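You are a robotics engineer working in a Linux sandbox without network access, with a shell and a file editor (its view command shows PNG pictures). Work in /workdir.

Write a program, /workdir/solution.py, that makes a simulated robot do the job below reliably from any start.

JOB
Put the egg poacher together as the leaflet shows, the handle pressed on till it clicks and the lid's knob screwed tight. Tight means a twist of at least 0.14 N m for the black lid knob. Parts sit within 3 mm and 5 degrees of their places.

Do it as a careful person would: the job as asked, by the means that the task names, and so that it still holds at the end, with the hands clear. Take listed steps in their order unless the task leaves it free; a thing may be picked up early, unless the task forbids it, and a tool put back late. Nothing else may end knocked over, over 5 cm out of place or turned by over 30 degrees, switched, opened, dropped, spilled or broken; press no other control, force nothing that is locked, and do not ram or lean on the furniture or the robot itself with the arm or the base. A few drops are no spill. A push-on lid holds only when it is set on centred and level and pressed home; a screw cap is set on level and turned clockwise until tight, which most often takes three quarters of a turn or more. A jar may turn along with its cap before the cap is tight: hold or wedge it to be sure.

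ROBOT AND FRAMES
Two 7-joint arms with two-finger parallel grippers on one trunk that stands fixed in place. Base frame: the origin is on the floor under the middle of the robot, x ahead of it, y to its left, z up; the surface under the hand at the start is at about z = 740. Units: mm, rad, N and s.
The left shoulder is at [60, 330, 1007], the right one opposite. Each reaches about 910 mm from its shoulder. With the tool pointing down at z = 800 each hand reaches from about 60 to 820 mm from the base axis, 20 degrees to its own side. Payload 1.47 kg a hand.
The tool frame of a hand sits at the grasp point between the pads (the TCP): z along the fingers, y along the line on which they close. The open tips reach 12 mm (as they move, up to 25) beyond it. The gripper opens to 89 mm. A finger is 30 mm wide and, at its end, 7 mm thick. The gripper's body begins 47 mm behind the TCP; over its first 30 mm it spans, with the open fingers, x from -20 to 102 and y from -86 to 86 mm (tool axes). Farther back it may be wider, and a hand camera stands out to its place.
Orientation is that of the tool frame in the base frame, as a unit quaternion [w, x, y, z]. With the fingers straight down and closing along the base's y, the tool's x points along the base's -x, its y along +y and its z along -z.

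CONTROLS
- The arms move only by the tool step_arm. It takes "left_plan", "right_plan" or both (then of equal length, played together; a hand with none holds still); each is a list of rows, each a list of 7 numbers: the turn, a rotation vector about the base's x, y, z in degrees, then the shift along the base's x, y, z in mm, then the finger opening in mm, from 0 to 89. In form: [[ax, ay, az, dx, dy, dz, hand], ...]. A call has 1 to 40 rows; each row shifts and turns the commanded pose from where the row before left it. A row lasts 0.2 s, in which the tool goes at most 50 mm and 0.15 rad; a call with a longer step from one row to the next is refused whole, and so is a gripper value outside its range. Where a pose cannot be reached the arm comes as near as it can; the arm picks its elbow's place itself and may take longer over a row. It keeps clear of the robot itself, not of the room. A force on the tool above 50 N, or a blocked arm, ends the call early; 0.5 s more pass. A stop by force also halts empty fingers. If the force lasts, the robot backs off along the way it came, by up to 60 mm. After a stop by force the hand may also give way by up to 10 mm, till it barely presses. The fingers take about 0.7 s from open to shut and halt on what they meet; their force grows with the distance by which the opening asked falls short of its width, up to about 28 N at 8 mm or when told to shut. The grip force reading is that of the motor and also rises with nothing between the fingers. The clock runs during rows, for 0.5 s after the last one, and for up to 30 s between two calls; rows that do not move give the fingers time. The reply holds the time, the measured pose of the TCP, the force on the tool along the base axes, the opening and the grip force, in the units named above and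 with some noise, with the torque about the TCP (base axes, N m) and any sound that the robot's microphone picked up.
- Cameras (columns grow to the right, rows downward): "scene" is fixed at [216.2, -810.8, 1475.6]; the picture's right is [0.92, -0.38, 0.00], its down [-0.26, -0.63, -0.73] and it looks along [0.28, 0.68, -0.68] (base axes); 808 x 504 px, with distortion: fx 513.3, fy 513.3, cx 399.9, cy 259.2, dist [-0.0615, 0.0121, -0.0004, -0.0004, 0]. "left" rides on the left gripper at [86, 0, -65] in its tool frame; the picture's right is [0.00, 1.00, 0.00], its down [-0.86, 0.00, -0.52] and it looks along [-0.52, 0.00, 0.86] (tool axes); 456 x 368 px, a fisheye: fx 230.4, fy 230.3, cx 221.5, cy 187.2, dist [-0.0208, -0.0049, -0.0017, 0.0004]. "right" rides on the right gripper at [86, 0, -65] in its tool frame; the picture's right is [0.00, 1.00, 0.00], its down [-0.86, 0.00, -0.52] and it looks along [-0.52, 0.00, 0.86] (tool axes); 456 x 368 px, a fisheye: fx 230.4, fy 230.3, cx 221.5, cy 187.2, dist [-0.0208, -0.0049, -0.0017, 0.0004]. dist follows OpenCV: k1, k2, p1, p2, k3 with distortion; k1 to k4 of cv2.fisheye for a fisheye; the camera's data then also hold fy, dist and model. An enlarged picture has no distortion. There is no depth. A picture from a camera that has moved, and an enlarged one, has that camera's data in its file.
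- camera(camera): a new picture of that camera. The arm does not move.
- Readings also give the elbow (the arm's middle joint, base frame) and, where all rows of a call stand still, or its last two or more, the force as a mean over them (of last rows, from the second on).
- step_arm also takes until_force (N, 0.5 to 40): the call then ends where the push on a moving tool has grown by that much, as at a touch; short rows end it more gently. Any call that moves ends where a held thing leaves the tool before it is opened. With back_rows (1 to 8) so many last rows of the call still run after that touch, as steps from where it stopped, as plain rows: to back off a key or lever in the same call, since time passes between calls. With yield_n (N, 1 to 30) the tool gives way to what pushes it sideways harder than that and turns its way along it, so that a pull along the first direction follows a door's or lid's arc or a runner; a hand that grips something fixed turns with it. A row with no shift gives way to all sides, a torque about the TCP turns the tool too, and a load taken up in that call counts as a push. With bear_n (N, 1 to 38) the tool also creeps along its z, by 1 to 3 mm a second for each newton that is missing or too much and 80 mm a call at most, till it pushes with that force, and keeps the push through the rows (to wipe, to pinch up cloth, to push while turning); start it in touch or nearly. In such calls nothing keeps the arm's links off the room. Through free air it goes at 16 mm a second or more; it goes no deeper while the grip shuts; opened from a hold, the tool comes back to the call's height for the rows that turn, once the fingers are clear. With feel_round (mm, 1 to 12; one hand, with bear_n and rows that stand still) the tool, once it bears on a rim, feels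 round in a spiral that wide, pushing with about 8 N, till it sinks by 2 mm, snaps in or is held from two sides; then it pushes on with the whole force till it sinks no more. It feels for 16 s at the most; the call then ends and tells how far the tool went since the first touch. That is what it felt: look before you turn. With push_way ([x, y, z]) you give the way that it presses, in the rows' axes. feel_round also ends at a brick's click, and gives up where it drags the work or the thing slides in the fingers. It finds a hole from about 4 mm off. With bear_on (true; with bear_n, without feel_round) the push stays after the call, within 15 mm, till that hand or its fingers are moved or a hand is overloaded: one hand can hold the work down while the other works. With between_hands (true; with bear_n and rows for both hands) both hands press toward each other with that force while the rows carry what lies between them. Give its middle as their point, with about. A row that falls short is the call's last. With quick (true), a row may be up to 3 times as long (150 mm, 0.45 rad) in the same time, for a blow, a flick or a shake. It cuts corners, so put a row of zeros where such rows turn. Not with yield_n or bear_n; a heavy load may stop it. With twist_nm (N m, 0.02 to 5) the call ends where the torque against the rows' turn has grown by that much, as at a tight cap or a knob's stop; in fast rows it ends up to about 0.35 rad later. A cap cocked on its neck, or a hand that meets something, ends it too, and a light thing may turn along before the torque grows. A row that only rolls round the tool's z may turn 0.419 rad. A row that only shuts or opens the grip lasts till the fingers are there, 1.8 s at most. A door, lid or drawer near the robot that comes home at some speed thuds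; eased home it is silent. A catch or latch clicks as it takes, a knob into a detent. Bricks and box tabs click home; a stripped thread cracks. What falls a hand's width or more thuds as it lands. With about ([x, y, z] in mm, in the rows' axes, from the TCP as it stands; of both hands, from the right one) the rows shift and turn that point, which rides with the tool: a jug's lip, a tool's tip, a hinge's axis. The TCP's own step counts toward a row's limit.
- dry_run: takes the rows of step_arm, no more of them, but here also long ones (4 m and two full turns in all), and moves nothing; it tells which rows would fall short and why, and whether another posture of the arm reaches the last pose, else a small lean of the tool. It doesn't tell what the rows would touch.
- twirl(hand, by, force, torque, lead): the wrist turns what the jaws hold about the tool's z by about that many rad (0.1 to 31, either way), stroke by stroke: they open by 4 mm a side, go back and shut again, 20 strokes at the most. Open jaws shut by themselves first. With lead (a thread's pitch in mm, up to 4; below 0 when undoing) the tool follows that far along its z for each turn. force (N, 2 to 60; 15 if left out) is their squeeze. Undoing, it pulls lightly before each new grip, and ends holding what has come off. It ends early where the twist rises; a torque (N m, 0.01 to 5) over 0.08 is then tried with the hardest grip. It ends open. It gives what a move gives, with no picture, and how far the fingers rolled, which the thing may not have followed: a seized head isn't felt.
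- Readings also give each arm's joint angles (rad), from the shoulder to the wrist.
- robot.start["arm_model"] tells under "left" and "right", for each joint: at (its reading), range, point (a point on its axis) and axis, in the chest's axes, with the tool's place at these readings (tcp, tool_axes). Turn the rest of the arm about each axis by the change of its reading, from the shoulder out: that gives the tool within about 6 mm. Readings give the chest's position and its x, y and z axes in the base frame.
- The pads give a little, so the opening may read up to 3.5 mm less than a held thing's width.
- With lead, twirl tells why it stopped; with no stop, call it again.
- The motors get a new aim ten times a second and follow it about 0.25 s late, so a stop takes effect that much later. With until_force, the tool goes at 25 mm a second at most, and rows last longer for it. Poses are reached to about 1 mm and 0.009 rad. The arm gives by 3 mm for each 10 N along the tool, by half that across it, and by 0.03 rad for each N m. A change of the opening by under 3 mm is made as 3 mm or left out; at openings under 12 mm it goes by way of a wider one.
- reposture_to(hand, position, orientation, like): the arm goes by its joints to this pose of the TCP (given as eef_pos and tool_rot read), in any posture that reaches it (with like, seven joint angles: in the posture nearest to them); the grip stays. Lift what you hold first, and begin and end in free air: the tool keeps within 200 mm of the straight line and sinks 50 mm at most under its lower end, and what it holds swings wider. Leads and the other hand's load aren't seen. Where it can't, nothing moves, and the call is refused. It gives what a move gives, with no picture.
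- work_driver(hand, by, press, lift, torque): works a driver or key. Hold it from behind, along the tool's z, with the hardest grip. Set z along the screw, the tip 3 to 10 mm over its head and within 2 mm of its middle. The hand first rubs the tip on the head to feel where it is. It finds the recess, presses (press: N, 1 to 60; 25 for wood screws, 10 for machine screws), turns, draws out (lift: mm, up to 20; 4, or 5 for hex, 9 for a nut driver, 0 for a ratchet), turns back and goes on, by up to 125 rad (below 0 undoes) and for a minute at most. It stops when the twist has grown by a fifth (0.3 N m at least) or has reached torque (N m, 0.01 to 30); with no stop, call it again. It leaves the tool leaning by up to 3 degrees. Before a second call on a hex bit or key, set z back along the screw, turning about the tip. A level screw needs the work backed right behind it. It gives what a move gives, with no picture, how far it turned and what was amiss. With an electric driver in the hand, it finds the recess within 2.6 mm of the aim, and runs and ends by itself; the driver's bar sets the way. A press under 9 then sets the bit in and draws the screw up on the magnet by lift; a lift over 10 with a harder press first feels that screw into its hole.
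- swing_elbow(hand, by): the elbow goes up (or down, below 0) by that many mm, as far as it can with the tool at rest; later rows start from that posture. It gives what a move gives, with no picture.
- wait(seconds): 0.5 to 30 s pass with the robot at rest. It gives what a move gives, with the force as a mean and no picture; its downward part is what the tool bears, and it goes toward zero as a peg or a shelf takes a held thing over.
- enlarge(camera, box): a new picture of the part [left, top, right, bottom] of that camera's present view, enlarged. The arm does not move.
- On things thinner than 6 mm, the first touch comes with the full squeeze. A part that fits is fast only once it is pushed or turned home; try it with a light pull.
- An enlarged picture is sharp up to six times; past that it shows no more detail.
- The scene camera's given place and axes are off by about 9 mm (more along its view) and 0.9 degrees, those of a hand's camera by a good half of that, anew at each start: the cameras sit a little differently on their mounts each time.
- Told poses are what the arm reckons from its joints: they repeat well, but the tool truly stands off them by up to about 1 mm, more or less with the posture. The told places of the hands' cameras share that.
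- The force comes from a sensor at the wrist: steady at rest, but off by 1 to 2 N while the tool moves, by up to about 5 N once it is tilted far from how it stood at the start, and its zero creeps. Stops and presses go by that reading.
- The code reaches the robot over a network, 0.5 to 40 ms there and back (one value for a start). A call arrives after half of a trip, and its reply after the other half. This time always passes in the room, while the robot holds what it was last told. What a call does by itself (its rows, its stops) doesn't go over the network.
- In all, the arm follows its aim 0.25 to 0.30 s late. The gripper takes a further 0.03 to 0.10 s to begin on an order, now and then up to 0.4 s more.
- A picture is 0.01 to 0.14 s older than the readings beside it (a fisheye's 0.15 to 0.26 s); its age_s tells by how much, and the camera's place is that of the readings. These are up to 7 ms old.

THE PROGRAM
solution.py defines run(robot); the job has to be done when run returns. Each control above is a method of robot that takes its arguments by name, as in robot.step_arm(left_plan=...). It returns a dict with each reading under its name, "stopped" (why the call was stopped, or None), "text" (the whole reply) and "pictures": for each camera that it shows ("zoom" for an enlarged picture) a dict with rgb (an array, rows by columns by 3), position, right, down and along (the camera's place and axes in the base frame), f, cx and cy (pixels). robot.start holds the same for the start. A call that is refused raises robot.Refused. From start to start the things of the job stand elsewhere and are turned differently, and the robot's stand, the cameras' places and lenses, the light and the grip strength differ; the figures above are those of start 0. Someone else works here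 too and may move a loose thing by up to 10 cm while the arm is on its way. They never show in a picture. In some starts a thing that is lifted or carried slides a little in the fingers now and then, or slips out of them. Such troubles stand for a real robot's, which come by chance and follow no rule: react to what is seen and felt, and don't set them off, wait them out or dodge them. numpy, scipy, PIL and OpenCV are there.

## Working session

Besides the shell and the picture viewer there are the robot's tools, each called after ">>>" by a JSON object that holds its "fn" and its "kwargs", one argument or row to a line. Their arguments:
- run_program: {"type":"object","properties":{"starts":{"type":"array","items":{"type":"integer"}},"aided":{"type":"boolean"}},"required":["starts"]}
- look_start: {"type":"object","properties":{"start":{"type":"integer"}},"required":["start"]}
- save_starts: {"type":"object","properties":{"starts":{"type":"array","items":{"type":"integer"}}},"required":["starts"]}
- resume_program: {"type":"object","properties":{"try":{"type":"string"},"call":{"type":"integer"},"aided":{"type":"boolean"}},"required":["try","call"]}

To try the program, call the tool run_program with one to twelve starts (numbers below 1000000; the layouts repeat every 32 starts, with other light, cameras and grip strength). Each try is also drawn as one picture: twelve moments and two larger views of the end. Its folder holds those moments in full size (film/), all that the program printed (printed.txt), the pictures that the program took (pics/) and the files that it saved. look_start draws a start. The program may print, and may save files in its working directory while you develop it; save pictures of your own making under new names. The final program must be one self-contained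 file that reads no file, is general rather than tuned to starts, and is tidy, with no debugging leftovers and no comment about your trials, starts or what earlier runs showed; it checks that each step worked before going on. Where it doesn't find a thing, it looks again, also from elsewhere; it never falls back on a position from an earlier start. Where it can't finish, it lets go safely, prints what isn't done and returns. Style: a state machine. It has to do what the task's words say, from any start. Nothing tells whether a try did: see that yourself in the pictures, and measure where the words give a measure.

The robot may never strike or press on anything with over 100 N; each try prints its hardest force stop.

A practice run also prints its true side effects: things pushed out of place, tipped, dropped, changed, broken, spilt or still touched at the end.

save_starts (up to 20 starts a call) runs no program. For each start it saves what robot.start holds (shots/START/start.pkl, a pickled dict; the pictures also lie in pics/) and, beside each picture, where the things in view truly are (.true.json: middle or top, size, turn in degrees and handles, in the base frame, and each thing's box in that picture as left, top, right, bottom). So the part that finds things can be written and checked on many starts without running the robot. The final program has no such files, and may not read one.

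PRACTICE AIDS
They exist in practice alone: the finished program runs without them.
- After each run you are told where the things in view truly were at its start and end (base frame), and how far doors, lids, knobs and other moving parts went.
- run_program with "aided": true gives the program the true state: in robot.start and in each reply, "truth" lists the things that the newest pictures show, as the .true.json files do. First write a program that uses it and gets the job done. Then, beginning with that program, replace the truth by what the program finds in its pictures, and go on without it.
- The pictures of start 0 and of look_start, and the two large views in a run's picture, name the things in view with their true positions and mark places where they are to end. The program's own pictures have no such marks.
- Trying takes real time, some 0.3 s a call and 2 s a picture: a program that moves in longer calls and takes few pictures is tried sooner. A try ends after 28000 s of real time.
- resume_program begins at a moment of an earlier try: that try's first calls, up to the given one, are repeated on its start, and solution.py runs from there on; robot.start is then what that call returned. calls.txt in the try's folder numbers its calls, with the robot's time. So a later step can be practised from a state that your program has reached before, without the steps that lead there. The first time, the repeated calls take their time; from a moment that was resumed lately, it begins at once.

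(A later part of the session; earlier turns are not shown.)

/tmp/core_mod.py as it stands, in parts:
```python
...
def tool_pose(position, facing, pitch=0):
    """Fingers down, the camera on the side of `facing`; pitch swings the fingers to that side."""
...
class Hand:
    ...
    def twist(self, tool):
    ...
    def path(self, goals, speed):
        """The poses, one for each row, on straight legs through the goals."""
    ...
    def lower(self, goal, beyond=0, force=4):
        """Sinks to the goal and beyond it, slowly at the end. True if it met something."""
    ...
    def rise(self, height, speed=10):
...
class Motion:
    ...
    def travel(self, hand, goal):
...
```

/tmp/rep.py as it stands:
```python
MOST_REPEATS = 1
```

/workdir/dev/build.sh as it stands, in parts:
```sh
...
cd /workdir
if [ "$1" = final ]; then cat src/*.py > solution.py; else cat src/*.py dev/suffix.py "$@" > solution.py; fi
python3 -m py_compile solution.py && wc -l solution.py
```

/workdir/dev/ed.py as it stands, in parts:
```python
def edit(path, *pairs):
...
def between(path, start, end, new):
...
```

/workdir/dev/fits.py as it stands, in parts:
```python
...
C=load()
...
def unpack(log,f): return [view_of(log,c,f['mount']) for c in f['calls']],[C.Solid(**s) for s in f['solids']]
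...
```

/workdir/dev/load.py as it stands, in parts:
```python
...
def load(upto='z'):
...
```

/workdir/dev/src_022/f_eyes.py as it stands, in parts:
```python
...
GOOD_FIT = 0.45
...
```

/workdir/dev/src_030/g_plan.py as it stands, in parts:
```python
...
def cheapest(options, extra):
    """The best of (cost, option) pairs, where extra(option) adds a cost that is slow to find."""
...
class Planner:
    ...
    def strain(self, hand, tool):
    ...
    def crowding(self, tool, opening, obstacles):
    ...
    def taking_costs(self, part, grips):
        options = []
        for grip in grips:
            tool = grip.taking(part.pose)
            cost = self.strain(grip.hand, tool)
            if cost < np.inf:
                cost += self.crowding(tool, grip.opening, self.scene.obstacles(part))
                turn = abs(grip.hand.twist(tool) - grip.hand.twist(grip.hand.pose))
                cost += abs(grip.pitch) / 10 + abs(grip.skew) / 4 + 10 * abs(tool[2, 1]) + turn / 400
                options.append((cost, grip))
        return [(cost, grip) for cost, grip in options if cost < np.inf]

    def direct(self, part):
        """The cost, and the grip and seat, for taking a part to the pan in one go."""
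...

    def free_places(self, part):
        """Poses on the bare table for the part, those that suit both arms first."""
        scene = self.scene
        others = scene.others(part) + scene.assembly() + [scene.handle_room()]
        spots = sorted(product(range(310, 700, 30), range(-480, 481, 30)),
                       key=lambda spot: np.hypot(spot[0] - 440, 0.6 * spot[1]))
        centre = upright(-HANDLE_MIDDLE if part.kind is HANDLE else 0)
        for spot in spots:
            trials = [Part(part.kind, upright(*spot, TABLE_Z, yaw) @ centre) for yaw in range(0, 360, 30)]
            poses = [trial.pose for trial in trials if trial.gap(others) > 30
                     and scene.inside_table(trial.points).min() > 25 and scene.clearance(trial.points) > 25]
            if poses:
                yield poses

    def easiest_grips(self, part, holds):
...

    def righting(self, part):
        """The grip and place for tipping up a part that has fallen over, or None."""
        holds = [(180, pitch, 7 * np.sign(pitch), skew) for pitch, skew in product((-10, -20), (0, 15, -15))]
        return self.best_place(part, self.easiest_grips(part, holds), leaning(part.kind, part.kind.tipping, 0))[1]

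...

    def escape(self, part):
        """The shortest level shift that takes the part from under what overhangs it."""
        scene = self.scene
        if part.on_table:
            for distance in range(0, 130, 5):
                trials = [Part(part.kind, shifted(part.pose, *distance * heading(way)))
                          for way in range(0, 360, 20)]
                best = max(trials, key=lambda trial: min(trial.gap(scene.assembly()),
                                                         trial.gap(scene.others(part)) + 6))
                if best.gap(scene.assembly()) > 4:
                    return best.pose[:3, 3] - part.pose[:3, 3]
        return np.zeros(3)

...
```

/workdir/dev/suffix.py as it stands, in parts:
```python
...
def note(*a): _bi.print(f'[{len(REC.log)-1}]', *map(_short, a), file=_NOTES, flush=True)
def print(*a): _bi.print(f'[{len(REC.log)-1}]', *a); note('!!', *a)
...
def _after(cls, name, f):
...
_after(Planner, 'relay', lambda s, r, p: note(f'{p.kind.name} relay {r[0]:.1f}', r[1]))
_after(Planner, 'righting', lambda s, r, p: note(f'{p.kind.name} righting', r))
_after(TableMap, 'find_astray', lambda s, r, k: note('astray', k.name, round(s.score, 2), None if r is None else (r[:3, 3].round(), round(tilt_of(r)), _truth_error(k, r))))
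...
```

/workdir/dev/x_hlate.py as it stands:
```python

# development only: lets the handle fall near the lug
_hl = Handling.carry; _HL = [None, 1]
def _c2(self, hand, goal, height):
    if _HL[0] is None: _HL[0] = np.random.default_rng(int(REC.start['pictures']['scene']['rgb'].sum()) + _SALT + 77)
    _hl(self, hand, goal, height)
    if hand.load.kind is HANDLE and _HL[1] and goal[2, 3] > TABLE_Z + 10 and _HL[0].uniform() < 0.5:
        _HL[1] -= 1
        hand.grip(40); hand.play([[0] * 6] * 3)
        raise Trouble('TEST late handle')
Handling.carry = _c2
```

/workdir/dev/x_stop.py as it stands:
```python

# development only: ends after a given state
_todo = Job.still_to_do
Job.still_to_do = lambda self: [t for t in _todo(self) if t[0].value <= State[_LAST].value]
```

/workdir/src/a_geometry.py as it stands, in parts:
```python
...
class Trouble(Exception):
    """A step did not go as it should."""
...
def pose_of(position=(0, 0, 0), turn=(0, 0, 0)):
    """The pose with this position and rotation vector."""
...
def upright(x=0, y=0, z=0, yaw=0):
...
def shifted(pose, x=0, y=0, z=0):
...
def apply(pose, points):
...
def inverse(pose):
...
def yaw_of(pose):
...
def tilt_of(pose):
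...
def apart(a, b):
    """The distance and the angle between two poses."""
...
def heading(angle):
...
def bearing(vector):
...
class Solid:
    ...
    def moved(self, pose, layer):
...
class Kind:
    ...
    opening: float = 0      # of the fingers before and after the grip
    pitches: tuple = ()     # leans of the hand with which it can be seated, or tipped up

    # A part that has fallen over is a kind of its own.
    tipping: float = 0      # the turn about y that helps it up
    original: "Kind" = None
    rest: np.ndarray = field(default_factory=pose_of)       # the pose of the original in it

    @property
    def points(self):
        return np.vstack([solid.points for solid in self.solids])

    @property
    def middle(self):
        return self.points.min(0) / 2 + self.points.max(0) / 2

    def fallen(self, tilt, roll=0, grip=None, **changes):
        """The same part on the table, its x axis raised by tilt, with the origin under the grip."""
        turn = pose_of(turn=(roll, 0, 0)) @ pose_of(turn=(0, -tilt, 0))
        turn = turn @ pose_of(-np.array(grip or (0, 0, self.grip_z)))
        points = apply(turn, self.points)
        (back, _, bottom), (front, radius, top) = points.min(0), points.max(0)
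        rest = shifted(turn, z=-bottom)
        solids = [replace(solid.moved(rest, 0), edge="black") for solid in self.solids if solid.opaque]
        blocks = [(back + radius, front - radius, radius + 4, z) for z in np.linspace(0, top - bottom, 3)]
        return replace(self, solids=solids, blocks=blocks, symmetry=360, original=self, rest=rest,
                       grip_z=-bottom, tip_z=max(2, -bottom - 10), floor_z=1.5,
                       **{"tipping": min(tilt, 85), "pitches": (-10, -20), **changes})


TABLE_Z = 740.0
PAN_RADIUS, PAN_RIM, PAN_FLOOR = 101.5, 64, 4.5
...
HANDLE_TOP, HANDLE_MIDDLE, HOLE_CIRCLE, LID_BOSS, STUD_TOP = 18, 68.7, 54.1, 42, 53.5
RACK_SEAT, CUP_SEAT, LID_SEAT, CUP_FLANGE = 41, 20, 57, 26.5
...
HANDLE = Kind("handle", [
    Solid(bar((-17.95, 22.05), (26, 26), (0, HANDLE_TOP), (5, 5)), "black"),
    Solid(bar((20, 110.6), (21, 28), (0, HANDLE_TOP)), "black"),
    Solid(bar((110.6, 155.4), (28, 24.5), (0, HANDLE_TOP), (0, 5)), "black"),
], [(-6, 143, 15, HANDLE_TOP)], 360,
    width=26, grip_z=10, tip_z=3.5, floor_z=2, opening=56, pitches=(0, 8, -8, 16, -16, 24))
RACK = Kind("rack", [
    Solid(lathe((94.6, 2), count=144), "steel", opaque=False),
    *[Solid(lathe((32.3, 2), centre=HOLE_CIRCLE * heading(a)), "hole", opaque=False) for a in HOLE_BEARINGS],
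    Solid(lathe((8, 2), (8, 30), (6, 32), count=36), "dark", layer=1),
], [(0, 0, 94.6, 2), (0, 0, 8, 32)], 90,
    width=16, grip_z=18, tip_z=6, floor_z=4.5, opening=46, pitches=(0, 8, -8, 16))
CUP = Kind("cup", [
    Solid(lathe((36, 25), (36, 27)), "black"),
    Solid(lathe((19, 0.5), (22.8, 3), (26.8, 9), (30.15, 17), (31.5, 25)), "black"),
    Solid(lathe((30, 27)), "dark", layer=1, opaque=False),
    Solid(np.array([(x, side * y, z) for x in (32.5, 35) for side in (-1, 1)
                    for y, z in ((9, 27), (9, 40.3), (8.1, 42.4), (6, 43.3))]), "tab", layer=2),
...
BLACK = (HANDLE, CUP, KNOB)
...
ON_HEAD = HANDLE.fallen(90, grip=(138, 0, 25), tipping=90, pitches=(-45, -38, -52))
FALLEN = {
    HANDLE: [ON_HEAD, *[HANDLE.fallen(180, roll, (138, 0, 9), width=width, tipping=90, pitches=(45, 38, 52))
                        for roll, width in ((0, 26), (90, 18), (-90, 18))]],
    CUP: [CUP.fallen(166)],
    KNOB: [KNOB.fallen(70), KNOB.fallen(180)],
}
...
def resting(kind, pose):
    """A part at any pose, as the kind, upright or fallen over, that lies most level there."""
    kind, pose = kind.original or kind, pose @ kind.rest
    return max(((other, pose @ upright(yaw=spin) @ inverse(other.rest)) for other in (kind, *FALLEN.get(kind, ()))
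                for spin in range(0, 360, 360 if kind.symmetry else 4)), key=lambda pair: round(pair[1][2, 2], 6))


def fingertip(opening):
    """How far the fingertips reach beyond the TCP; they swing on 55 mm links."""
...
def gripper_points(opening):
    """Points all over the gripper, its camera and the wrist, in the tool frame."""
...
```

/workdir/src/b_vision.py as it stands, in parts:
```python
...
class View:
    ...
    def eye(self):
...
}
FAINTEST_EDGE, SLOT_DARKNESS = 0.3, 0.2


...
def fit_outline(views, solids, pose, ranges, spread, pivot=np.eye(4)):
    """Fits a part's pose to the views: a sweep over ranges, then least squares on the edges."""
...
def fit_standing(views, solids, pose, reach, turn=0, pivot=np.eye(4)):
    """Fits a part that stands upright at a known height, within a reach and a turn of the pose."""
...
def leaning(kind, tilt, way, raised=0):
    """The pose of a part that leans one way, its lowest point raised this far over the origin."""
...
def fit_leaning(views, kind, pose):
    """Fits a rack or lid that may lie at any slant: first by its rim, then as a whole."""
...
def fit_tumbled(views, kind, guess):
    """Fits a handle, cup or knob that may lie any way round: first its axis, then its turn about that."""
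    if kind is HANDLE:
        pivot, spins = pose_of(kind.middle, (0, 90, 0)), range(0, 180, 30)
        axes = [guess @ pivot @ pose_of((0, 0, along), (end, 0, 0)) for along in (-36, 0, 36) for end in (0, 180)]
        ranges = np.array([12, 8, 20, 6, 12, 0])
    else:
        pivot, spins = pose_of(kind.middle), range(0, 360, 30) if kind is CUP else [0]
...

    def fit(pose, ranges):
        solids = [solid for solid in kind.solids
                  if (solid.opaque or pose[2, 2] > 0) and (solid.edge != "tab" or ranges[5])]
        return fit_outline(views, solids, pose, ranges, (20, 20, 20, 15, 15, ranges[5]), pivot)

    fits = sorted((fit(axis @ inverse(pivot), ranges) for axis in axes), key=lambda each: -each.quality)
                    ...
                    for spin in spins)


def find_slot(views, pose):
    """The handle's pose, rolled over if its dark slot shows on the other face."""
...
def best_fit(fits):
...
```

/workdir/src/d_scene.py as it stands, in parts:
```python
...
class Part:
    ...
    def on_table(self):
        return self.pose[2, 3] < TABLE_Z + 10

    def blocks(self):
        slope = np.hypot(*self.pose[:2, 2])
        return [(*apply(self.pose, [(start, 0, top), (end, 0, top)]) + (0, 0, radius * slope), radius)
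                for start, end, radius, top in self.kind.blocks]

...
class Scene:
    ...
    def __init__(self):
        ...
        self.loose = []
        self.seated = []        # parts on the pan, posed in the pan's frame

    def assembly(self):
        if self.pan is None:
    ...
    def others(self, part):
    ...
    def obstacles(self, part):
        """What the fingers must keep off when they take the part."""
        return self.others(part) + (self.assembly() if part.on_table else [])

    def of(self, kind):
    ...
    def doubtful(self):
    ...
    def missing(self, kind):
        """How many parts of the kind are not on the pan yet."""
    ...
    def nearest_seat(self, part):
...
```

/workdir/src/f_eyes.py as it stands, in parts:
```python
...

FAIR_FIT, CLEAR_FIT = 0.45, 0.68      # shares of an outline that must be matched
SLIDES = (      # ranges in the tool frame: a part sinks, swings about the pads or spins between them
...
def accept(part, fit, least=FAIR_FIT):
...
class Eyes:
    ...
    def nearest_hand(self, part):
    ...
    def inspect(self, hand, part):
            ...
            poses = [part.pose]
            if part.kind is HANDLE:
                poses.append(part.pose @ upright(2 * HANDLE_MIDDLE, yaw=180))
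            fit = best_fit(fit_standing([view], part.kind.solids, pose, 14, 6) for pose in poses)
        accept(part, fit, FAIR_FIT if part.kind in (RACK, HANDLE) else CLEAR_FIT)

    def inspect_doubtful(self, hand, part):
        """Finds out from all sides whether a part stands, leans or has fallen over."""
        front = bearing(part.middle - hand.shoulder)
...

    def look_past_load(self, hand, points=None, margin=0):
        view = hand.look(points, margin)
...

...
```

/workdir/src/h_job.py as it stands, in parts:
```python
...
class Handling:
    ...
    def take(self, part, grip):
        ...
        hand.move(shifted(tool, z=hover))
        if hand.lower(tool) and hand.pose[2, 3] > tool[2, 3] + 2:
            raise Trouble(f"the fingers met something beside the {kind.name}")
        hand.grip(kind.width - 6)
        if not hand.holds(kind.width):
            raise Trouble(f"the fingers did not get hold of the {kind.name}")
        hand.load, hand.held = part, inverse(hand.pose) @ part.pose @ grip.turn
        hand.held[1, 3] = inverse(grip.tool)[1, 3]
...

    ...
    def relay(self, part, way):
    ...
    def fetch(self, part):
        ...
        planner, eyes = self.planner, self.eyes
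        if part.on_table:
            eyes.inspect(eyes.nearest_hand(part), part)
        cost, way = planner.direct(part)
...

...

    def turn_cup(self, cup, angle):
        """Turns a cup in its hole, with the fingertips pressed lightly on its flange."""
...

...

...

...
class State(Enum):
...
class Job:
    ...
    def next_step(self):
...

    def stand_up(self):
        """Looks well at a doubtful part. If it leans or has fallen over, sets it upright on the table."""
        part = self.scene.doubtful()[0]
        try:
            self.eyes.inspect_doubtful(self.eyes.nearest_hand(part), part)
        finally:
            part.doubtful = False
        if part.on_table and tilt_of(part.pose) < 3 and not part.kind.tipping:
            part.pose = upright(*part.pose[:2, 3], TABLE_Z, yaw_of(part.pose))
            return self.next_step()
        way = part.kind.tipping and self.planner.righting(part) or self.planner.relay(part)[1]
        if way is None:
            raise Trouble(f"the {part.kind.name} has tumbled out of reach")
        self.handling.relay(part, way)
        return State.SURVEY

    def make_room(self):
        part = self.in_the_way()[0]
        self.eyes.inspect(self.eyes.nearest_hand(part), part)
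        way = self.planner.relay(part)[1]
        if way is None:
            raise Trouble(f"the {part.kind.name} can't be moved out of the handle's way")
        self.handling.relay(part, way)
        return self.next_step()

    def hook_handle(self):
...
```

```bash
cd /workdir/dev && cat > tmp_e.py <<'EOF'
from ed import *
edit('src/a_geometry.py',
'''    def fallen(self, tilt, roll=0''','''    @property
    def shell(self):
        """The solids that show when it lies any way round."""
        return [replace(solid, edge="black", layer=0) for solid in self.solids if solid.opaque]

    def fallen(self, tilt, roll=0''',
'''solids = [replace(solid.moved(rest, 0), edge="black") for solid in self.solids if solid.opaque]''',
'''solids = [solid.moved(rest, 0) for solid in self.shell]''',
'''    return max(((other, pose @ upright(yaw=spin) @ inverse(other.rest)) for other in (kind, *FALLEN.get(kind, ()))
                for spin in range(0, 360, 360 if kind.symmetry else 4)), key=lambda pair: round(pair[1][2, 2], 6))
''','''    spins = [0] if kind is HANDLE else range(0, 360, 4)
    options = [(other, pose @ upright(yaw=spin) @ inverse(other.rest))
               for other, spin in product(FALLEN.get(kind, ()), spins)]
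    return max([(kind, pose), *options], key=lambda option: option[1][2, 2])
''')
edit('src/b_vision.py','''        solids = [solid for solid in kind.solids
                  if (solid.opaque or pose[2, 2] > 0) and (solid.edge != "tab" or ranges[5])]
        return fit_outline(views, solids, pose, ranges, (20, 20, 20, 15, 15, ranges[5]), pivot)
''','''        solids = kind.solids if pose[2, 2] > 0.4 else kind.shell
        return fit_outline(views, solids[:-1] if kind is CUP and not ranges[5] else solids, pose, ranges,
                           (20, 20, 20, 15, 15, ranges[5]), pivot)
''')
edit('src/f_eyes.py','''            fit = best_fit(fit_standing([view], part.kind.solids, pose, 14, 6) for pose in poses)
''','''            fit = best_fit(fit_standing([view], part.kind.solids, pose, 14, 6) for pose in poses)
        if part.kind is HANDLE and find_slot([view], fit.pose)[2, 2] < 0:
            part.doubtful = True
            raise Trouble("the handle lies on its back")
''')
between('src/f_eyes.py','''        if part.kind is HANDLE:
            fit = fit_standing(views''','    def look_past_load(','''        part.kind, part.pose = part.kind.original or part.kind, part.pose @ part.kind.rest
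        if part.kind in BLACK:
            accept(part, fit_tumbled(views, part.kind, part.pose), GOOD_FIT)
        else:
            guesses = [part.pose] + [part.pose @ leaning(part.kind, 10, way) for way in range(0, 360, 60)]
            accept(part, best_fit(fit_leaning(views, part.kind, pose) for pose in guesses), CLEAR_FIT)
        if part.kind is HANDLE:
            part.pose = find_slot(views, part.pose)
        part.kind, part.pose = resting(part.kind, part.pose)

''')
edit('src/f_eyes.py','FAIR_FIT, CLEAR_FIT = 0.45, 0.68      #','FAIR_FIT, GOOD_FIT, CLEAR_FIT = 0.45, 0.55, 0.68      #')
edit('src/d_scene.py','''        return self.pose[2, 3] < TABLE_Z + 10
''','''        return self.pose[2, 3] < TABLE_Z + 10

    @property
    def lies_flat(self):
        return self.pose[2, 3] < TABLE_Z + 4 and tilt_of(self.pose) < 3
''',
'''        return self.others(part) + (self.assembly() if part.on_table else [])
''','''        in_pan = np.linalg.norm(part.middle[:2] - self.pan.pose[:2, 3]) < PAN_RADIUS
        return self.others(part) + ([] if in_pan else self.assembly())
''',
'''posed in the pan's frame
''','''posed in the pan's frame
        self.failed_grips = []  # poses of the tool
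''')
edit('src/g_plan.py','''            if cost < np.inf:
                cost += self.crowding(tool, grip.opening, self.scene.obstacles(part))
''','''            if cost < np.inf and apply(tool, gripper_points(part.kind.width))[:, 2].min() > TABLE_Z - 1:
                cost += self.crowding(tool, grip.opening, self.scene.obstacles(part))
                cost += 6 * sum(apart(tool, failed)[0] < 15 and abs(tool[:, 1] @ failed[:, 1]) > 0.9
                                for failed in self.scene.failed_grips)
''',
'''    def free_places(self, part):''','''    def free_places(self, part, tipped):''',
'''        centre = upright(-HANDLE_MIDDLE if part.kind is HANDLE else 0)
''','''        centred = shifted(tipped, x=-apply(tipped, part.kind.middle)[0])
''','upright(*spot, TABLE_Z, yaw) @ centre)','upright(*spot, TABLE_Z, yaw) @ centred)',
'''        if kind is HANDLE:
            holds = [(facing''','''        if HANDLE in (kind, kind.original) and kind is not ON_HEAD:
            holds = [(facing''',
'''        if part.on_table:
            for distance''','''        if part.lies_flat:
            for distance''')
between('src/g_plan.py','    def righting(self, part):','    def escape(self','''    def righting_grips(self, part):
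        return self.easiest_grips(part, [(180 * (pitch < 0), pitch, 7 * np.sign(pitch), skew)
                                         for pitch, skew in product(part.kind.pitches, (0, 15, -15))])

    def righting(self, part):
        """The grip and place for tipping up a part that has fallen over, or None."""
        return self.best_place(part, self.righting_grips(part), leaning(part.kind, part.kind.tipping, 0))[1]

    def next_cost(self, part, pose):
        """How hard the part will be to take again once it is put down at this pose."""
        was = part.kind, part.pose
        part.kind, part.pose = resting(part.kind, pose)
        if not part.lies_flat:
            cost = 0
        elif part.kind.tipping:
            cost = min([cost - 4 for cost, _ in self.righting_grips(part)], default=np.inf)
        else:
            cost = self.direct(part)[0]
        part.kind, part.pose = was
        return np.clip(cost - 3, 0, 50)

    def best_place(self, part, takes, tipped=np.eye(4)):
        """The cost, and the grip and place, for setting a part down with one of these grips."""
        obstacles = self.scene.others(part) + self.scene.assembly()

        def afterwards(way):
            grip, pose = way
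            cost = self.crowding(pose @ grip.tool, grip.opening, obstacles)
            return cost + self.next_cost(part, pose) if cost < np.inf else cost

        best = np.inf, None
        for rank, poses in zip(range(40), self.free_places(part, tipped)):
            if not takes or best[0] < takes[0][0] + 0.5 + rank / 10:
                break
            options = [(cost + self.strain(grip.hand, pose @ grip.tool)
                        + abs(grip.hand.twist(pose @ grip.tool)) / 400, (grip, pose))
                       for cost, grip in takes for pose in poses]
            options = sorted([option for option in options if option[0] < best[0]], key=lambda pair: pair[0])
            best = min(best, cheapest(options[:4], afterwards), key=lambda pair: pair[0])
        return best

''')
edit('src/h_job.py','''        if hand.lower(tool) and hand.pose[2, 3] > tool[2, 3] + 2:
            raise Trouble(f"the fingers met something beside the {kind.name}")
        hand.grip(kind.width - 6)
        if not hand.holds(kind.width):
            raise Trouble(f"the fingers did not get hold of the {kind.name}")
''','''        blocked = hand.lower(tool) and hand.pose[2, 3] > tool[2, 3] + 2
        if not blocked:
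            hand.grip(kind.width - 6)
        if blocked or not hand.holds(kind.width):
            self.scene.failed_grips.append(tool)
            part.doubtful = True
            raise Trouble(f"the fingers did not get hold of the {kind.name}")
''',
'''    def turn_cup(self, cup, angle):''','''    def level_cup(self, cup, seat):
        """Presses down the high side of a cup that hangs askew in its hole."""
        way = bearing(-cup.pose[:2, 2])
        spot = seat[:3, 3] + (*24 * heading(way), CUP_FLANGE)
        hand, tool = min(((hand, tool_pose(spot, way + turn) @ pose_of((0, 0, -fingertip(0))))
                          for hand, turn in product(self.motion.hands, (0, 180))),
                         key=lambda option: option[0].strain(option[1]))
        hand.grip(0)
        self.motion.travel(hand, shifted(tool, z=55))
        hand.lower(tool, beyond=2, force=8)
        hand.rise(55)
        hand.grip(CUP.opening)
        cup.pose = upright(*seat[:3, 3], yaw_of(cup.pose))

    def turn_cup(self, cup, angle):''')
between('src/h_job.py','    def stand_up(self):','    def make_room(self):','''    def stand_up(self):
        """Looks well at a doubtful part. If it leans or has fallen over, sets it upright on the table."""
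        part = self.scene.doubtful()[0]
        try:
            self.eyes.inspect_doubtful(self.eyes.nearest_hand(part), part)
        finally:
            part.doubtful = False
        if part.lies_flat:
            part.pose = upright(*part.pose[:2, 3], TABLE_Z, yaw_of(part.pose))
        if part.lies_flat and not part.kind.tipping:
            return self.next_step()
        if part.kind is CUP and not self.scene.missing(RACK):
            seat = self.scene.nearest_seat(part)
            if np.linalg.norm(apply(part.pose, (0, 0, CUP_FLANGE)) - apply(seat, (0, 0, CUP_FLANGE))) < 22:
                self.handling.level_cup(part, seat)
                return State.CHECK_SEAT
        way = part.lies_flat and self.planner.righting(part) or self.planner.relay(part)[1]
        if way is None:
            raise Trouble(f"the {part.kind.name} has tumbled out of reach")
        self.handling.relay(part, way)
        part.kind, part.pose = resting(part.kind, part.pose)
        part.doubtful = part.kind.tipping and part.lies_flat
        return State.STAND_UP if part.doubtful else State.SURVEY

''')
edit('dev/suffix.py',"_after(Planner, 'righting',","_after(Eyes, 'inspect_doubtful', lambda s, r, h, p: note('rests as', p.kind.name, ([p.kind.original] + FALLEN[p.kind.original]).index(p.kind) if p.kind.original else 0, p.pose[:3, 3].round(), round(tilt_of(p.pose)), getattr(find_slot, 'last', '')))\n_after(Planner, 'righting',")
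EOF
python3 tmp_e.py; python3 t_tumble.py /tmp/m2.png '029_start100' '032_start14' '035_start12'
cat > t_slot.py <<'EOF'
from fits import *
import glob,os
out=[]
for d in sorted(glob.glob('/workdir/runs/0[23]*')):
    if not os.path.exists(d+'/fits.pkl'): continue
    F=pickle.load(open(d+'/fits.pkl','rb')); F=[f for f in F if f['who']=='inspect' and f['kind']=='handle' and f['q']>.45]
    if not F: continue
    log=pickle.load(open(d+'/log.pkl','rb'))
    for f in F:
        for p in log[f['calls'][0]][2]['pictures'].values(): p['rgb']=cv2.imdecode(p['rgb'],1)
        V=unpack(log,f)[0]; C.find_slot(V,f['pose']); t=[t['tilt'] for t in V[0].truth or [] if 'handle' in t['name']]
        out.append((C.find_slot.last[1],t,round(f['q'],2),d[-12:]))
out.sort(); print(len(out),out[:3],out[-12:],sep='\n')
EOF
python3 t_slot.py
```

```text
029_start100 33 cup 2 9s q 0.91 (was 0.91) err [-1.5 -1.1  1.6] tilt 166 166 yaw -128
032_start14 46 cup 2 10s q 1.00 (was 1.00) err [ 0.1 -0.7  0.2] tilt 166 166 yaw 99
035_start12 26 cup 4 18s q 0.74 (was 0.20) err [-1.2  0.5 -0.3] tilt 37 37 yaw 0
035_start12 31 cup 4 18s q 0.72 (was 0.21) err [-1.1  0.6 -0.3] tilt 37 37 yaw 0
179
[(-0.06, [0], 0.7, 's/034_start3'), (-0.05, [0], 1.0, '/028_start75'), (-0.04, [0], 1.0, 's/025_start6')]
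[(0.05, [0], 0.96, '030_start109'), (0.06, [0], 0.93, '/020_start13'), (0.06, [0], 0.96, '/030_start77'), (0.07, [0], 0.98, '/034_start13'), (0.48, [180], 0.74, 's/026_start4'), (0.57, [180], 1.0, 's/026_start4'), (0.62, [180], 0.99, 's/026_start8'), (0.69, [180], 0.95, '/034_start11'), (0.74, [178], 0.93, '/034_start11'), (0.79, [180], 0.93, 's/026_start8'), (0.85, [180], 0.99, 's/026_start8'), (0.88, [180], 1.0, 's/026_start4')]
```

```bash
cd /workdir/dev && cat > tmp_e.py <<'EOF'
from ed import *
edit('src/h_job.py','part.pose = upright(*part.pose[:2, 3], TABLE_Z, yaw_of(part.pose))','part.pose = upright(*part.pose[:2, 3], max(TABLE_Z, part.pose[2, 3]), yaw_of(part.pose))')
edit('src/b_vision.py','FAINTEST_EDGE, SLOT_DARKNESS = 0.3, 0.2\n','FAINTEST_EDGE, SLOT_DARKNESS = 0.3, 0.25\n')
EOF
python3 tmp_e.py; cd ..; cat > /tmp/mode.py <<'EOF'
_SALT = 5; _LEFT = {'handle': 3}; _LAST = 'HOOK_HANDLE'; _MODE = 0
EOF
echo "MOST_REPEATS = 2" > /tmp/rep.py
dev/build.sh /tmp/mode.py dev/x_hdrop.py dev/x_hlate.py dev/x_stop.py /tmp/rep.py
```

```text
2241 solution.py
```

>>> {"fn": "run_program", "kwargs": {
  "starts": [4,8,9,10,11,13],
  "aided": true
}}

```text
start 4: the program ran to its end; ended at 770 s after 444 calls; force stops 0; side effects: none; picture: runs/036_start4/film.png
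truly, at the start (base frame, mm): steel poaching pan middle [596.0, -47.0, 772.0], turned -48.0 degrees; cup rack middle [669.0, -316.0, 756.0], turned -96.0 degrees; black poaching cup middle [737.0, -10.0, 761.0], turned -9.0 degrees; black poaching cup middle [680.0, 217.0, 761.0], turned 12.0 degrees; black poaching cup middle [637.0, 495.0, 761.0], turned 55.0 degrees; black poaching cup middle [518.0, 408.0, 761.0], turned -3.0 degrees; glass poacher lid middle [483.0, 233.0, 766.0], turned -98.0 degrees; black lid knob middle [792.0, -149.0, 754.0], turned 65.0 degrees; clip-on pan handle middle [433.0, -504.0, 749.0], turned 154.0 degrees
truly, at the end (base frame, mm): steel poaching pan middle [596.0, -47.0, 772.0], turned -48.0 degrees; cup rack middle [669.0, -316.0, 756.0], turned -96.0 degrees; black poaching cup middle [737.0, -10.0, 761.0], turned -9.0 degrees; black poaching cup middle [680.0, 217.0, 761.0], turned 12.0 degrees; black poaching cup middle [637.0, 495.0, 761.0], turned 55.0 degrees; black poaching cup middle [518.0, 408.0, 761.0], turned -3.0 degrees; glass poacher lid middle [483.0, 233.0, 766.0], turned -98.0 degrees; black lid knob middle [792.0, -149.0, 754.0], turned 65.0 degrees; clip-on pan handle middle [713.0, -178.0, 800.0], turned -49.0 degrees
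[74] HOOK_HANDLE: TEST handle 2
[117] HOOK_HANDLE: TEST handle 1
[147] HOOK_HANDLE: the handle is not where it was expected
[311] HOOK_HANDLE: TEST handle 0
[358] HOOK_HANDLE: TEST late handle
[444] The egg poacher is put together.
[444] end; cpu 56

start 8: the program ran to its end; ended at 993 s after 541 calls; force stops 0; side effects: none; picture: runs/036_start8/film.png
truly, at the start (base frame, mm): steel poaching pan middle [594.0, -59.0, 772.0], turned -48.0 degrees; cup rack middle [574.0, -243.0, 756.0], turned -42.0 degrees; black poaching cup middle [728.0, 132.0, 761.0], turned -31.0 degrees; black poaching cup middle [703.0, 297.0, 761.0], turned -16.0 degrees; black poaching cup middle [818.0, 366.0, 761.0], turned -176.0 degrees; black poaching cup middle [466.0, 389.0, 761.0], turned 142.0 degrees; glass poacher lid middle [536.0, 215.0, 766.0], turned -88.0 degrees; black lid knob middle [852.0, -270.0, 754.0], turned -53.0 degrees; clip-on pan handle middle [574.0, -430.0, 749.0], turned -13.0 degrees
truly, at the end (base frame, mm): steel poaching pan middle [594.0, -59.0, 772.0], turned -48.0 degrees; cup rack middle [574.0, -243.0, 756.0], turned -42.0 degrees; black poaching cup middle [728.0, 132.0, 761.0], turned -31.0 degrees; black poaching cup middle [703.0, 297.0, 761.0], turned -16.0 degrees; black poaching cup middle [818.0, 366.0, 761.0], turned -176.0 degrees; black poaching cup middle [466.0, 389.0, 761.0], turned 142.0 degrees; glass poacher lid middle [536.0, 215.0, 766.0], turned -88.0 degrees; black lid knob middle [852.0, -270.0, 754.0], turned -53.0 degrees; clip-on pan handle middle [711.0, -189.0, 800.0], turned -48.0 degrees
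[73] HOOK_HANDLE: TEST handle 2
[230] HOOK_HANDLE: TEST handle 1
[260] HOOK_HANDLE: the handle is not where it was expected
[360] HOOK_HANDLE: TEST handle 0
[465] HOOK_HANDLE: TEST late handle
[541] The egg poacher is put together.
[541] end; cpu 95

start 9: the program ran to its end; ended at 880 s after 512 calls; force stops 0; side effects: none; picture: runs/036_start9/film.png
truly, at the start (base frame, mm): steel poaching pan middle [661.0, -107.0, 772.0], turned -51.0 degrees; cup rack middle [562.0, -305.0, 756.0], turned -87.0 degrees; black poaching cup middle [765.0, 84.0, 761.0], turned -55.0 degrees; black poaching cup middle [854.0, 218.0, 761.0], turned 95.0 degrees; black poaching cup middle [737.0, 413.0, 761.0], turned -49.0 degrees; black poaching cup middle [539.0, 389.0, 761.0], turned 41.0 degrees; glass poacher lid middle [598.0, 181.0, 766.0], turned -81.0 degrees; black lid knob middle [739.0, -441.0, 754.0], turned 81.0 degrees; clip-on pan handle middle [561.0, -514.0, 749.0], turned -13.0 degrees
truly, at the end (base frame, mm): steel poaching pan middle [660.0, -106.0, 772.0], turned -51.0 degrees; cup rack middle [561.0, -305.0, 756.0], turned -87.0 degrees; black poaching cup middle [765.0, 84.0, 761.0], turned -55.0 degrees; black poaching cup middle [854.0, 218.0, 761.0], turned 95.0 degrees; black poaching cup middle [737.0, 413.0, 761.0], turned -49.0 degrees; black poaching cup middle [539.0, 389.0, 761.0], turned 41.0 degrees; glass poacher lid middle [598.0, 181.0, 766.0], turned -81.0 degrees; black lid knob middle [741.0, -442.0, 754.0], turned 81.0 degrees; clip-on pan handle middle [770.0, -243.0, 800.0], turned -51.0 degrees
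[74] HOOK_HANDLE: TEST handle 2
[103] HOOK_HANDLE: the handle lies on its back
[176] HOOK_HANDLE: TEST handle 1
[278] HOOK_HANDLE: TEST handle 0
[309] HOOK_HANDLE: the handle lies on its back
[413] HOOK_HANDLE: TEST late handle
[512] The egg poacher is put together.
[512] end; cpu 75

start 10: the program ran to its end; ended at 946 s after 530 calls; force stops 0; side effects: none; picture: runs/036_start10/film.png
truly, at the start (base frame, mm): steel poaching pan middle [553.0, -156.0, 772.0], turned -157.0 degrees; cup rack middle [527.0, -425.0, 756.0], turned -2.0 degrees; black poaching cup middle [782.0, -128.0, 761.0], turned -98.0 degrees; black poaching cup middle [781.0, 174.0, 761.0], turned 157.0 degrees; black poaching cup middle [746.0, 363.0, 761.0], turned 31.0 degrees; black poaching cup middle [450.0, 367.0, 761.0], turned -5.0 degrees; glass poacher lid middle [559.0, 139.0, 766.0], turned -63.0 degrees; black lid knob middle [689.0, -384.0, 754.0], turned 48.0 degrees; clip-on pan handle middle [544.0, -620.0, 749.0], turned -10.0 degrees
truly, at the end (base frame, mm): steel poaching pan middle [553.0, -156.0, 772.0], turned -157.0 degrees; cup rack middle [527.0, -425.0, 756.0], turned -2.0 degrees; black poaching cup middle [782.0, -128.0, 761.0], turned -98.0 degrees; black poaching cup middle [781.0, 174.0, 761.0], turned 157.0 degrees; black poaching cup middle [746.0, 363.0, 761.0], turned 31.0 degrees; black poaching cup middle [450.0, 367.0, 761.0], turned -5.0 degrees; glass poacher lid middle [559.0, 139.0, 766.0], turned -63.0 degrees; black lid knob middle [689.0, -384.0, 754.0], turned 48.0 degrees; clip-on pan handle middle [392.0, -226.0, 800.0], turned -156.0 degrees
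[74] HOOK_HANDLE: TEST handle 2
[228] HOOK_HANDLE: the fingers did not get hold of the handle
[243] STAND_UP: the handle is not where it was expected
[291] HOOK_HANDLE: TEST handle 1
[337] HOOK_HANDLE: TEST handle 0
[401] HOOK_HANDLE: TEST late handle
[442] HOOK_HANDLE: stopped in row 8 (left hand): the held thing left the tool; the commanded pose is now the measured one
[530] The egg poacher is put together.
[530] end; cpu 75

start 11: the program ran to its end; ended at 1034 s after 573 calls; force stops 0; side effects: none; picture: runs/036_start11/film.png
truly, at the start (base frame, mm): steel poaching pan middle [642.0, 41.0, 772.0], turned -46.0 degrees; cup rack middle [501.0, -171.0, 756.0], turned -89.0 degrees; black poaching cup middle [765.0, 217.0, 761.0], turned -15.0 degrees; black poaching cup middle [756.0, 396.0, 761.0], turned -84.0 degrees; black poaching cup middle [723.0, 542.0, 761.0], turned 150.0 degrees; black poaching cup middle [497.0, 561.0, 761.0], turned -145.0 degrees; glass poacher lid middle [585.0, 322.0, 766.0], turned -98.0 degrees; black lid knob middle [690.0, -230.0, 754.0], turned -11.0 degrees; clip-on pan handle middle [774.0, -421.0, 749.0], turned -46.0 degrees
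truly, at the end (base frame, mm): steel poaching pan middle [642.0, 40.0, 772.0], turned -46.0 degrees; cup rack middle [501.0, -171.0, 756.0], turned -89.0 degrees; black poaching cup middle [765.0, 217.0, 761.0], turned -15.0 degrees; black poaching cup middle [756.0, 396.0, 761.0], turned -84.0 degrees; black poaching cup middle [723.0, 542.0, 761.0], turned 150.0 degrees; black poaching cup middle [497.0, 561.0, 761.0], turned -145.0 degrees; glass poacher lid middle [585.0, 322.0, 766.0], turned -98.0 degrees; black lid knob middle [690.0, -230.0, 754.0], turned -11.0 degrees; clip-on pan handle middle [798.0, -100.0, 754.0], turned -42.0 degrees
[73] HOOK_HANDLE: TEST handle 2
[114] HOOK_HANDLE: TEST handle 1
[155] HOOK_HANDLE: TEST handle 0
[186] HOOK_HANDLE: the handle lies on its back
[237] STAND_UP: stopped in row 12 (left hand): the held thing left the tool; the commanded pose is now the measured one
[266] HOOK_HANDLE: the handle lies on its back
[367] HOOK_HANDLE: TEST late handle
[407] HOOK_HANDLE: stopped in row 3 (right hand): the held thing left the tool; the commanded pose is now the measured one
[451] HOOK_HANDLE: stopped in row 3 (right hand): the held thing left the tool; the commanded pose is now the measured one
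[484] HOOK_HANDLE: the handle is not where it was expected
[498] STAND_UP: the handle is not where it was expected
[527] HOOK_HANDLE: the handle is not where it was expected
[540] STAND_UP: the handle has tumbled out of reach
[571] HOOK_HANDLE: the handle lies on its back
[573] Not done: the handle is not on its lug
[573] end; cpu 90

start 13: the program ran to its end; ended at 1121 s after 629 calls; force stops 0; side effects: none; picture: runs/036_start13/film.png
truly, at the start (base frame, mm): steel poaching pan middle [655.0, -1.0, 772.0], turned -51.0 degrees; cup rack middle [527.0, -182.0, 756.0], turned -82.0 degrees; black poaching cup middle [763.0, 219.0, 761.0], turned 168.0 degrees; black poaching cup middle [757.0, 338.0, 761.0], turned -2.0 degrees; black poaching cup middle [692.0, 512.0, 761.0], turned -40.0 degrees; black poaching cup middle [588.0, 558.0, 761.0], turned 91.0 degrees; glass poacher lid middle [578.0, 283.0, 766.0], turned -77.0 degrees; black lid knob middle [657.0, -462.0, 754.0], turned -177.0 degrees; clip-on pan handle middle [841.0, -278.0, 749.0], turned -146.0 degrees
truly, at the end (base frame, mm): steel poaching pan middle [655.0, -2.0, 772.0], turned -51.0 degrees; cup rack middle [527.0, -182.0, 756.0], turned -82.0 degrees; black poaching cup middle [763.0, 219.0, 761.0], turned 168.0 degrees; black poaching cup middle [757.0, 338.0, 761.0], turned -2.0 degrees; black poaching cup middle [692.0, 512.0, 761.0], turned -40.0 degrees; black poaching cup middle [588.0, 558.0, 761.0], turned 91.0 degrees; glass poacher lid middle [578.0, 283.0, 766.0], turned -77.0 degrees; black lid knob middle [657.0, -462.0, 754.0], turned -177.0 degrees; clip-on pan handle middle [764.0, -139.0, 800.0], turned -52.0 degrees
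[70] HOOK_HANDLE: TEST handle 2
[98] HOOK_HANDLE: the handle is not where it was expected
[197] HOOK_HANDLE: TEST handle 1
[244] HOOK_HANDLE: TEST handle 0
[352] HOOK_HANDLE: TEST late handle
[383] HOOK_HANDLE: the handle lies on its back
[407] STAND_UP: stopped in row 3 (right hand): the held thing left the tool; the commanded pose is now the measured one
[449] HOOK_HANDLE: stopped in row 3 (right hand): the held thing left the tool; the commanded pose is now the measured one
[480] HOOK_HANDLE: the handle is not where it was expected
[629] The egg poacher is put together.
[629] end; cpu 93
```

```bash
cd /workdir; ls; ls src dev; wc -l src/*.py; cat dev/build.sh; cat runs/036_start11/notes.txt | tail -60
```

```text
__pycache__
dev
pics
runs
shots
solution.py
src
start0
dev:
build.sh
cal1.py
cal2.py
cal3.py
cal4.py
cmd.py
e1.py
ed.py
fits.py
geo.py
joints.py
layouts.py
load.py
mont.py
op.py
slips.py
src_022
src_030
suffix.py
surveys.py
t_astray.py
t_below.py
t_blob.py
t_blob2.py
t_cal.py
t_dark.py
t_false.py
t_lean.py
t_load.py
t_log.py
t_map.py
t_maps.py
t_pan.py
t_plan.py
t_q.py
t_slide.py
t_slide2.py
t_slot.py
t_tumble.py
tmp_e.py
tmp_t.py
tr.py
x_drop.py
x_hdrop.py
x_hlate.py
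x_late.py
x_lean.py
x_skip.py
x_stop.py
xlib.py

src:
a_geometry.py
b_vision.py
c_hand.py
d_scene.py
e_motion.py
f_eyes.py
g_plan.py
h_job.py
  252 src/a_geometry.py
  514 src/b_vision.py
  232 src/c_hand.py
  143 src/d_scene.py
   58 src/e_motion.py
  238 src/f_eyes.py
  203 src/g_plan.py
  464 src/h_job.py
 2104 total
#!/bin/bash
# build.sh [extra files...]: solution.py = src + dev recorder + extras;  build.sh final: src only
cd /workdir
if [ "$1" = final ]; then cat src/*.py > solution.py; else cat src/*.py dev/suffix.py "$@" > solution.py; fi
python3 -m py_compile solution.py && wc -l solution.py
[356]   fit#24 confirm handle q 1.00 n 240 moved [ 0.1 -1.4  0. ] [0.  0.  0.5] err [-1.2 -0.4  0. ] yaw -0.8
[361]   fit#25 measure_load handle q 1.00 n 97 moved [-0.2 -0.  -0.1] [-0.   0.  -0.1] err [-0.5 -0.4 -0.1] yaw 0.2
[366]    heard thud
[367] !! HOOK_HANDLE: TEST late handle
[367] == RECOVER
[370] == SURVEY
[394] tilted []
[394] map [[240, -578], [1088, 720]] leaflet (array([862.,  42.]), 2) [('pan', 625, 58), ('lid', 585, 322), ('rack', 500, -170), ('handle', 833, -91), ('cup', 755, 395), ('cup', 765, 218), ('cup', 722, 542), ('cup', 498, 560), ('knob', 690, -228)]
[394] == HOOK_HANDLE
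[397]   fit#26 inspect handle q 1.00 n 240 moved [ 3.6 -0.6  0. ] [0.  0.  1.7] err [-0.   1.3  0. ] yaw -0.3
[397] handle direct inf None
[397] handle relay 14.5 right f0 p30 a90.0 s30 -> [331.  90.] yaw 0
[400]   fit#27 confirm handle q 0.93 n 254 moved [0.3 0.2 0. ] [0. 0. 0.] err [0.4 1.3 0. ] yaw -0.2
[406]   fit#28 measure_load handle q 0.70 n 81 moved [  5.6  -0.3 -15.6] [  0.9 -10.5   1.1] err [-2.1  0.9  8.8] yaw 1.8 tilt 23/11
[407]    stop stopped in row 3 (right hand): the held thing left the tool; the commanded pose is now the measured one
[407] !! HOOK_HANDLE: stopped in row 3 (right hand): the held thing left the tool; the commanded pose is now the measured one
[407] == RECOVER
[410] == SURVEY
[437] tilted [('clip-on pan handle', [791.0, -51.0, 799.0], 23)]
[437] map [[240, -578], [1085, 720]] leaflet (array([868.,  38.]), 2) [('pan', 625, 58), ('lid', 585, 322), ('rack', 500, -170), ('handle', 838, -118), ('cup', 498, 560), ('cup', 755, 392), ('cup', 720, 540), ('cup', 762, 218), ('knob', 690, -230)]
[437] == HOOK_HANDLE
[440]   fit#29 inspect handle q 0.93 n 247 moved [2.8 6.6 0. ] [ 0.   0.  -0.9] err [0.  1.4 0. ] yaw 0.1
[440] handle direct inf None
[440] handle relay 9.9 right f0 p30 a90.0 s15 -> [331.  90.] yaw 0
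[443]   fit#30 confirm handle q 0.98 n 241 moved [-0.3  0.2  0. ] [0. 0. 0.] err [-0.   1.8  0. ] yaw 0.2
[450]   fit#31 measure_load handle q 0.58 n 78 moved [  5.    0.1 -15.3] [  0.6 -10.3   0.8] err [-5.   2.1  7.4] yaw 1.9 tilt 20/10
[451]    stop stopped in row 3 (right hand): the held thing left the tool; the commanded pose is now the measured one
[451] !! HOOK_HANDLE: stopped in row 3 (right hand): the held thing left the tool; the commanded pose is now the measured one
[451] == RECOVER
[454] == SURVEY
[482] tilted [('clip-on pan handle', [804.0, -72.0, 802.0], 20), ('clip-on pan handle', [798.0, -100.0, 754.0], 90)]
[482] map [[240, -578], [1090, 722]] leaflet (array([875.,  42.]), 4) [('pan', 625, 58), ('lid', 585, 322), ('rack', 500, -170), ('handle', 850, -142), ('cup', 765, 218), ('cup', 755, 395), ('cup', 722, 540), ('cup', 500, 560), ('knob', 690, -228)]
[482] == HOOK_HANDLE
[484]   fit#32 inspect handle q 0.38 n 240 moved [2.7 4.9 0. ] [ 0.   0.  -1.5] err [ 3.5  3.1 -5. ] yaw 0.5 tilt 90/0
[484] !! HOOK_HANDLE: the handle is not where it was expected
[484] == RECOVER
[486] == STAND_UP
[498]   fit#33 inspect_doubtful handle q 0.54 n 964 moved [ 1.6 -3.3 -3.2] [-28.8   0.9   2.9] err [ 9.8 -3.9 -6.1] yaw -177.4 tilt 90/89
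[498] !! STAND_UP: the handle is not where it was expected
[498] == RECOVER
[499] == SURVEY
[525] tilted [('clip-on pan handle', [798.0, -100.0, 754.0], 90)]
[525] map [[240, -578], [1088, 720]] leaflet (array([875.,  40.]), 6) [('pan', 625, 58), ('lid', 585, 322), ('rack', 500, -170), ('handle', 850, -142), ('cup', 755, 395), ('cup', 765, 218), ('cup', 722, 540), ('cup', 498, 560), ('knob', 690, -228)]
[525] == HOOK_HANDLE
[527]   fit#34 inspect handle q 0.38 n 238 moved [3.  5.2 0. ] [ 0.   0.  -1.5] err [ 3.9  3.1 -5. ] yaw 0.5 tilt 90/0
[527] !! HOOK_HANDLE: the handle is not where it was expected
[527] == RECOVER
[528] == STAND_UP
[540]   fit#35 inspect_doubtful handle q 0.65 n 996 moved [-2.4 20.  24.2] [25.   5.8 -6.9] err [ 15.3  -3.2 -15.7] yaw 1.1 tilt 90/85
[540] rests as handle 3 [ 865. -149.  723.] 5 [0.25, 0.01]
[540] handle relay inf None
[540] !! STAND_UP: the handle has tumbled out of reach
[540] == RECOVER
[541] == SURVEY
[568] tilted [('clip-on pan handle', [798.0, -100.0, 754.0], 90)]
[568] map [[240, -578], [1085, 720]] leaflet (array([875.,  35.]), 4) [('pan', 625, 58), ('lid', 585, 322), ('rack', 500, -170), ('handle', 844, -145), ('cup', 498, 560), ('cup', 755, 392), ('cup', 722, 540), ('cup', 762, 218), ('knob', 690, -230)]
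[568] == HOOK_HANDLE
[571] !! HOOK_HANDLE: the handle lies on its back
[573] !! Not done: the handle is not on its lug
[573] !! end; cpu 90
```

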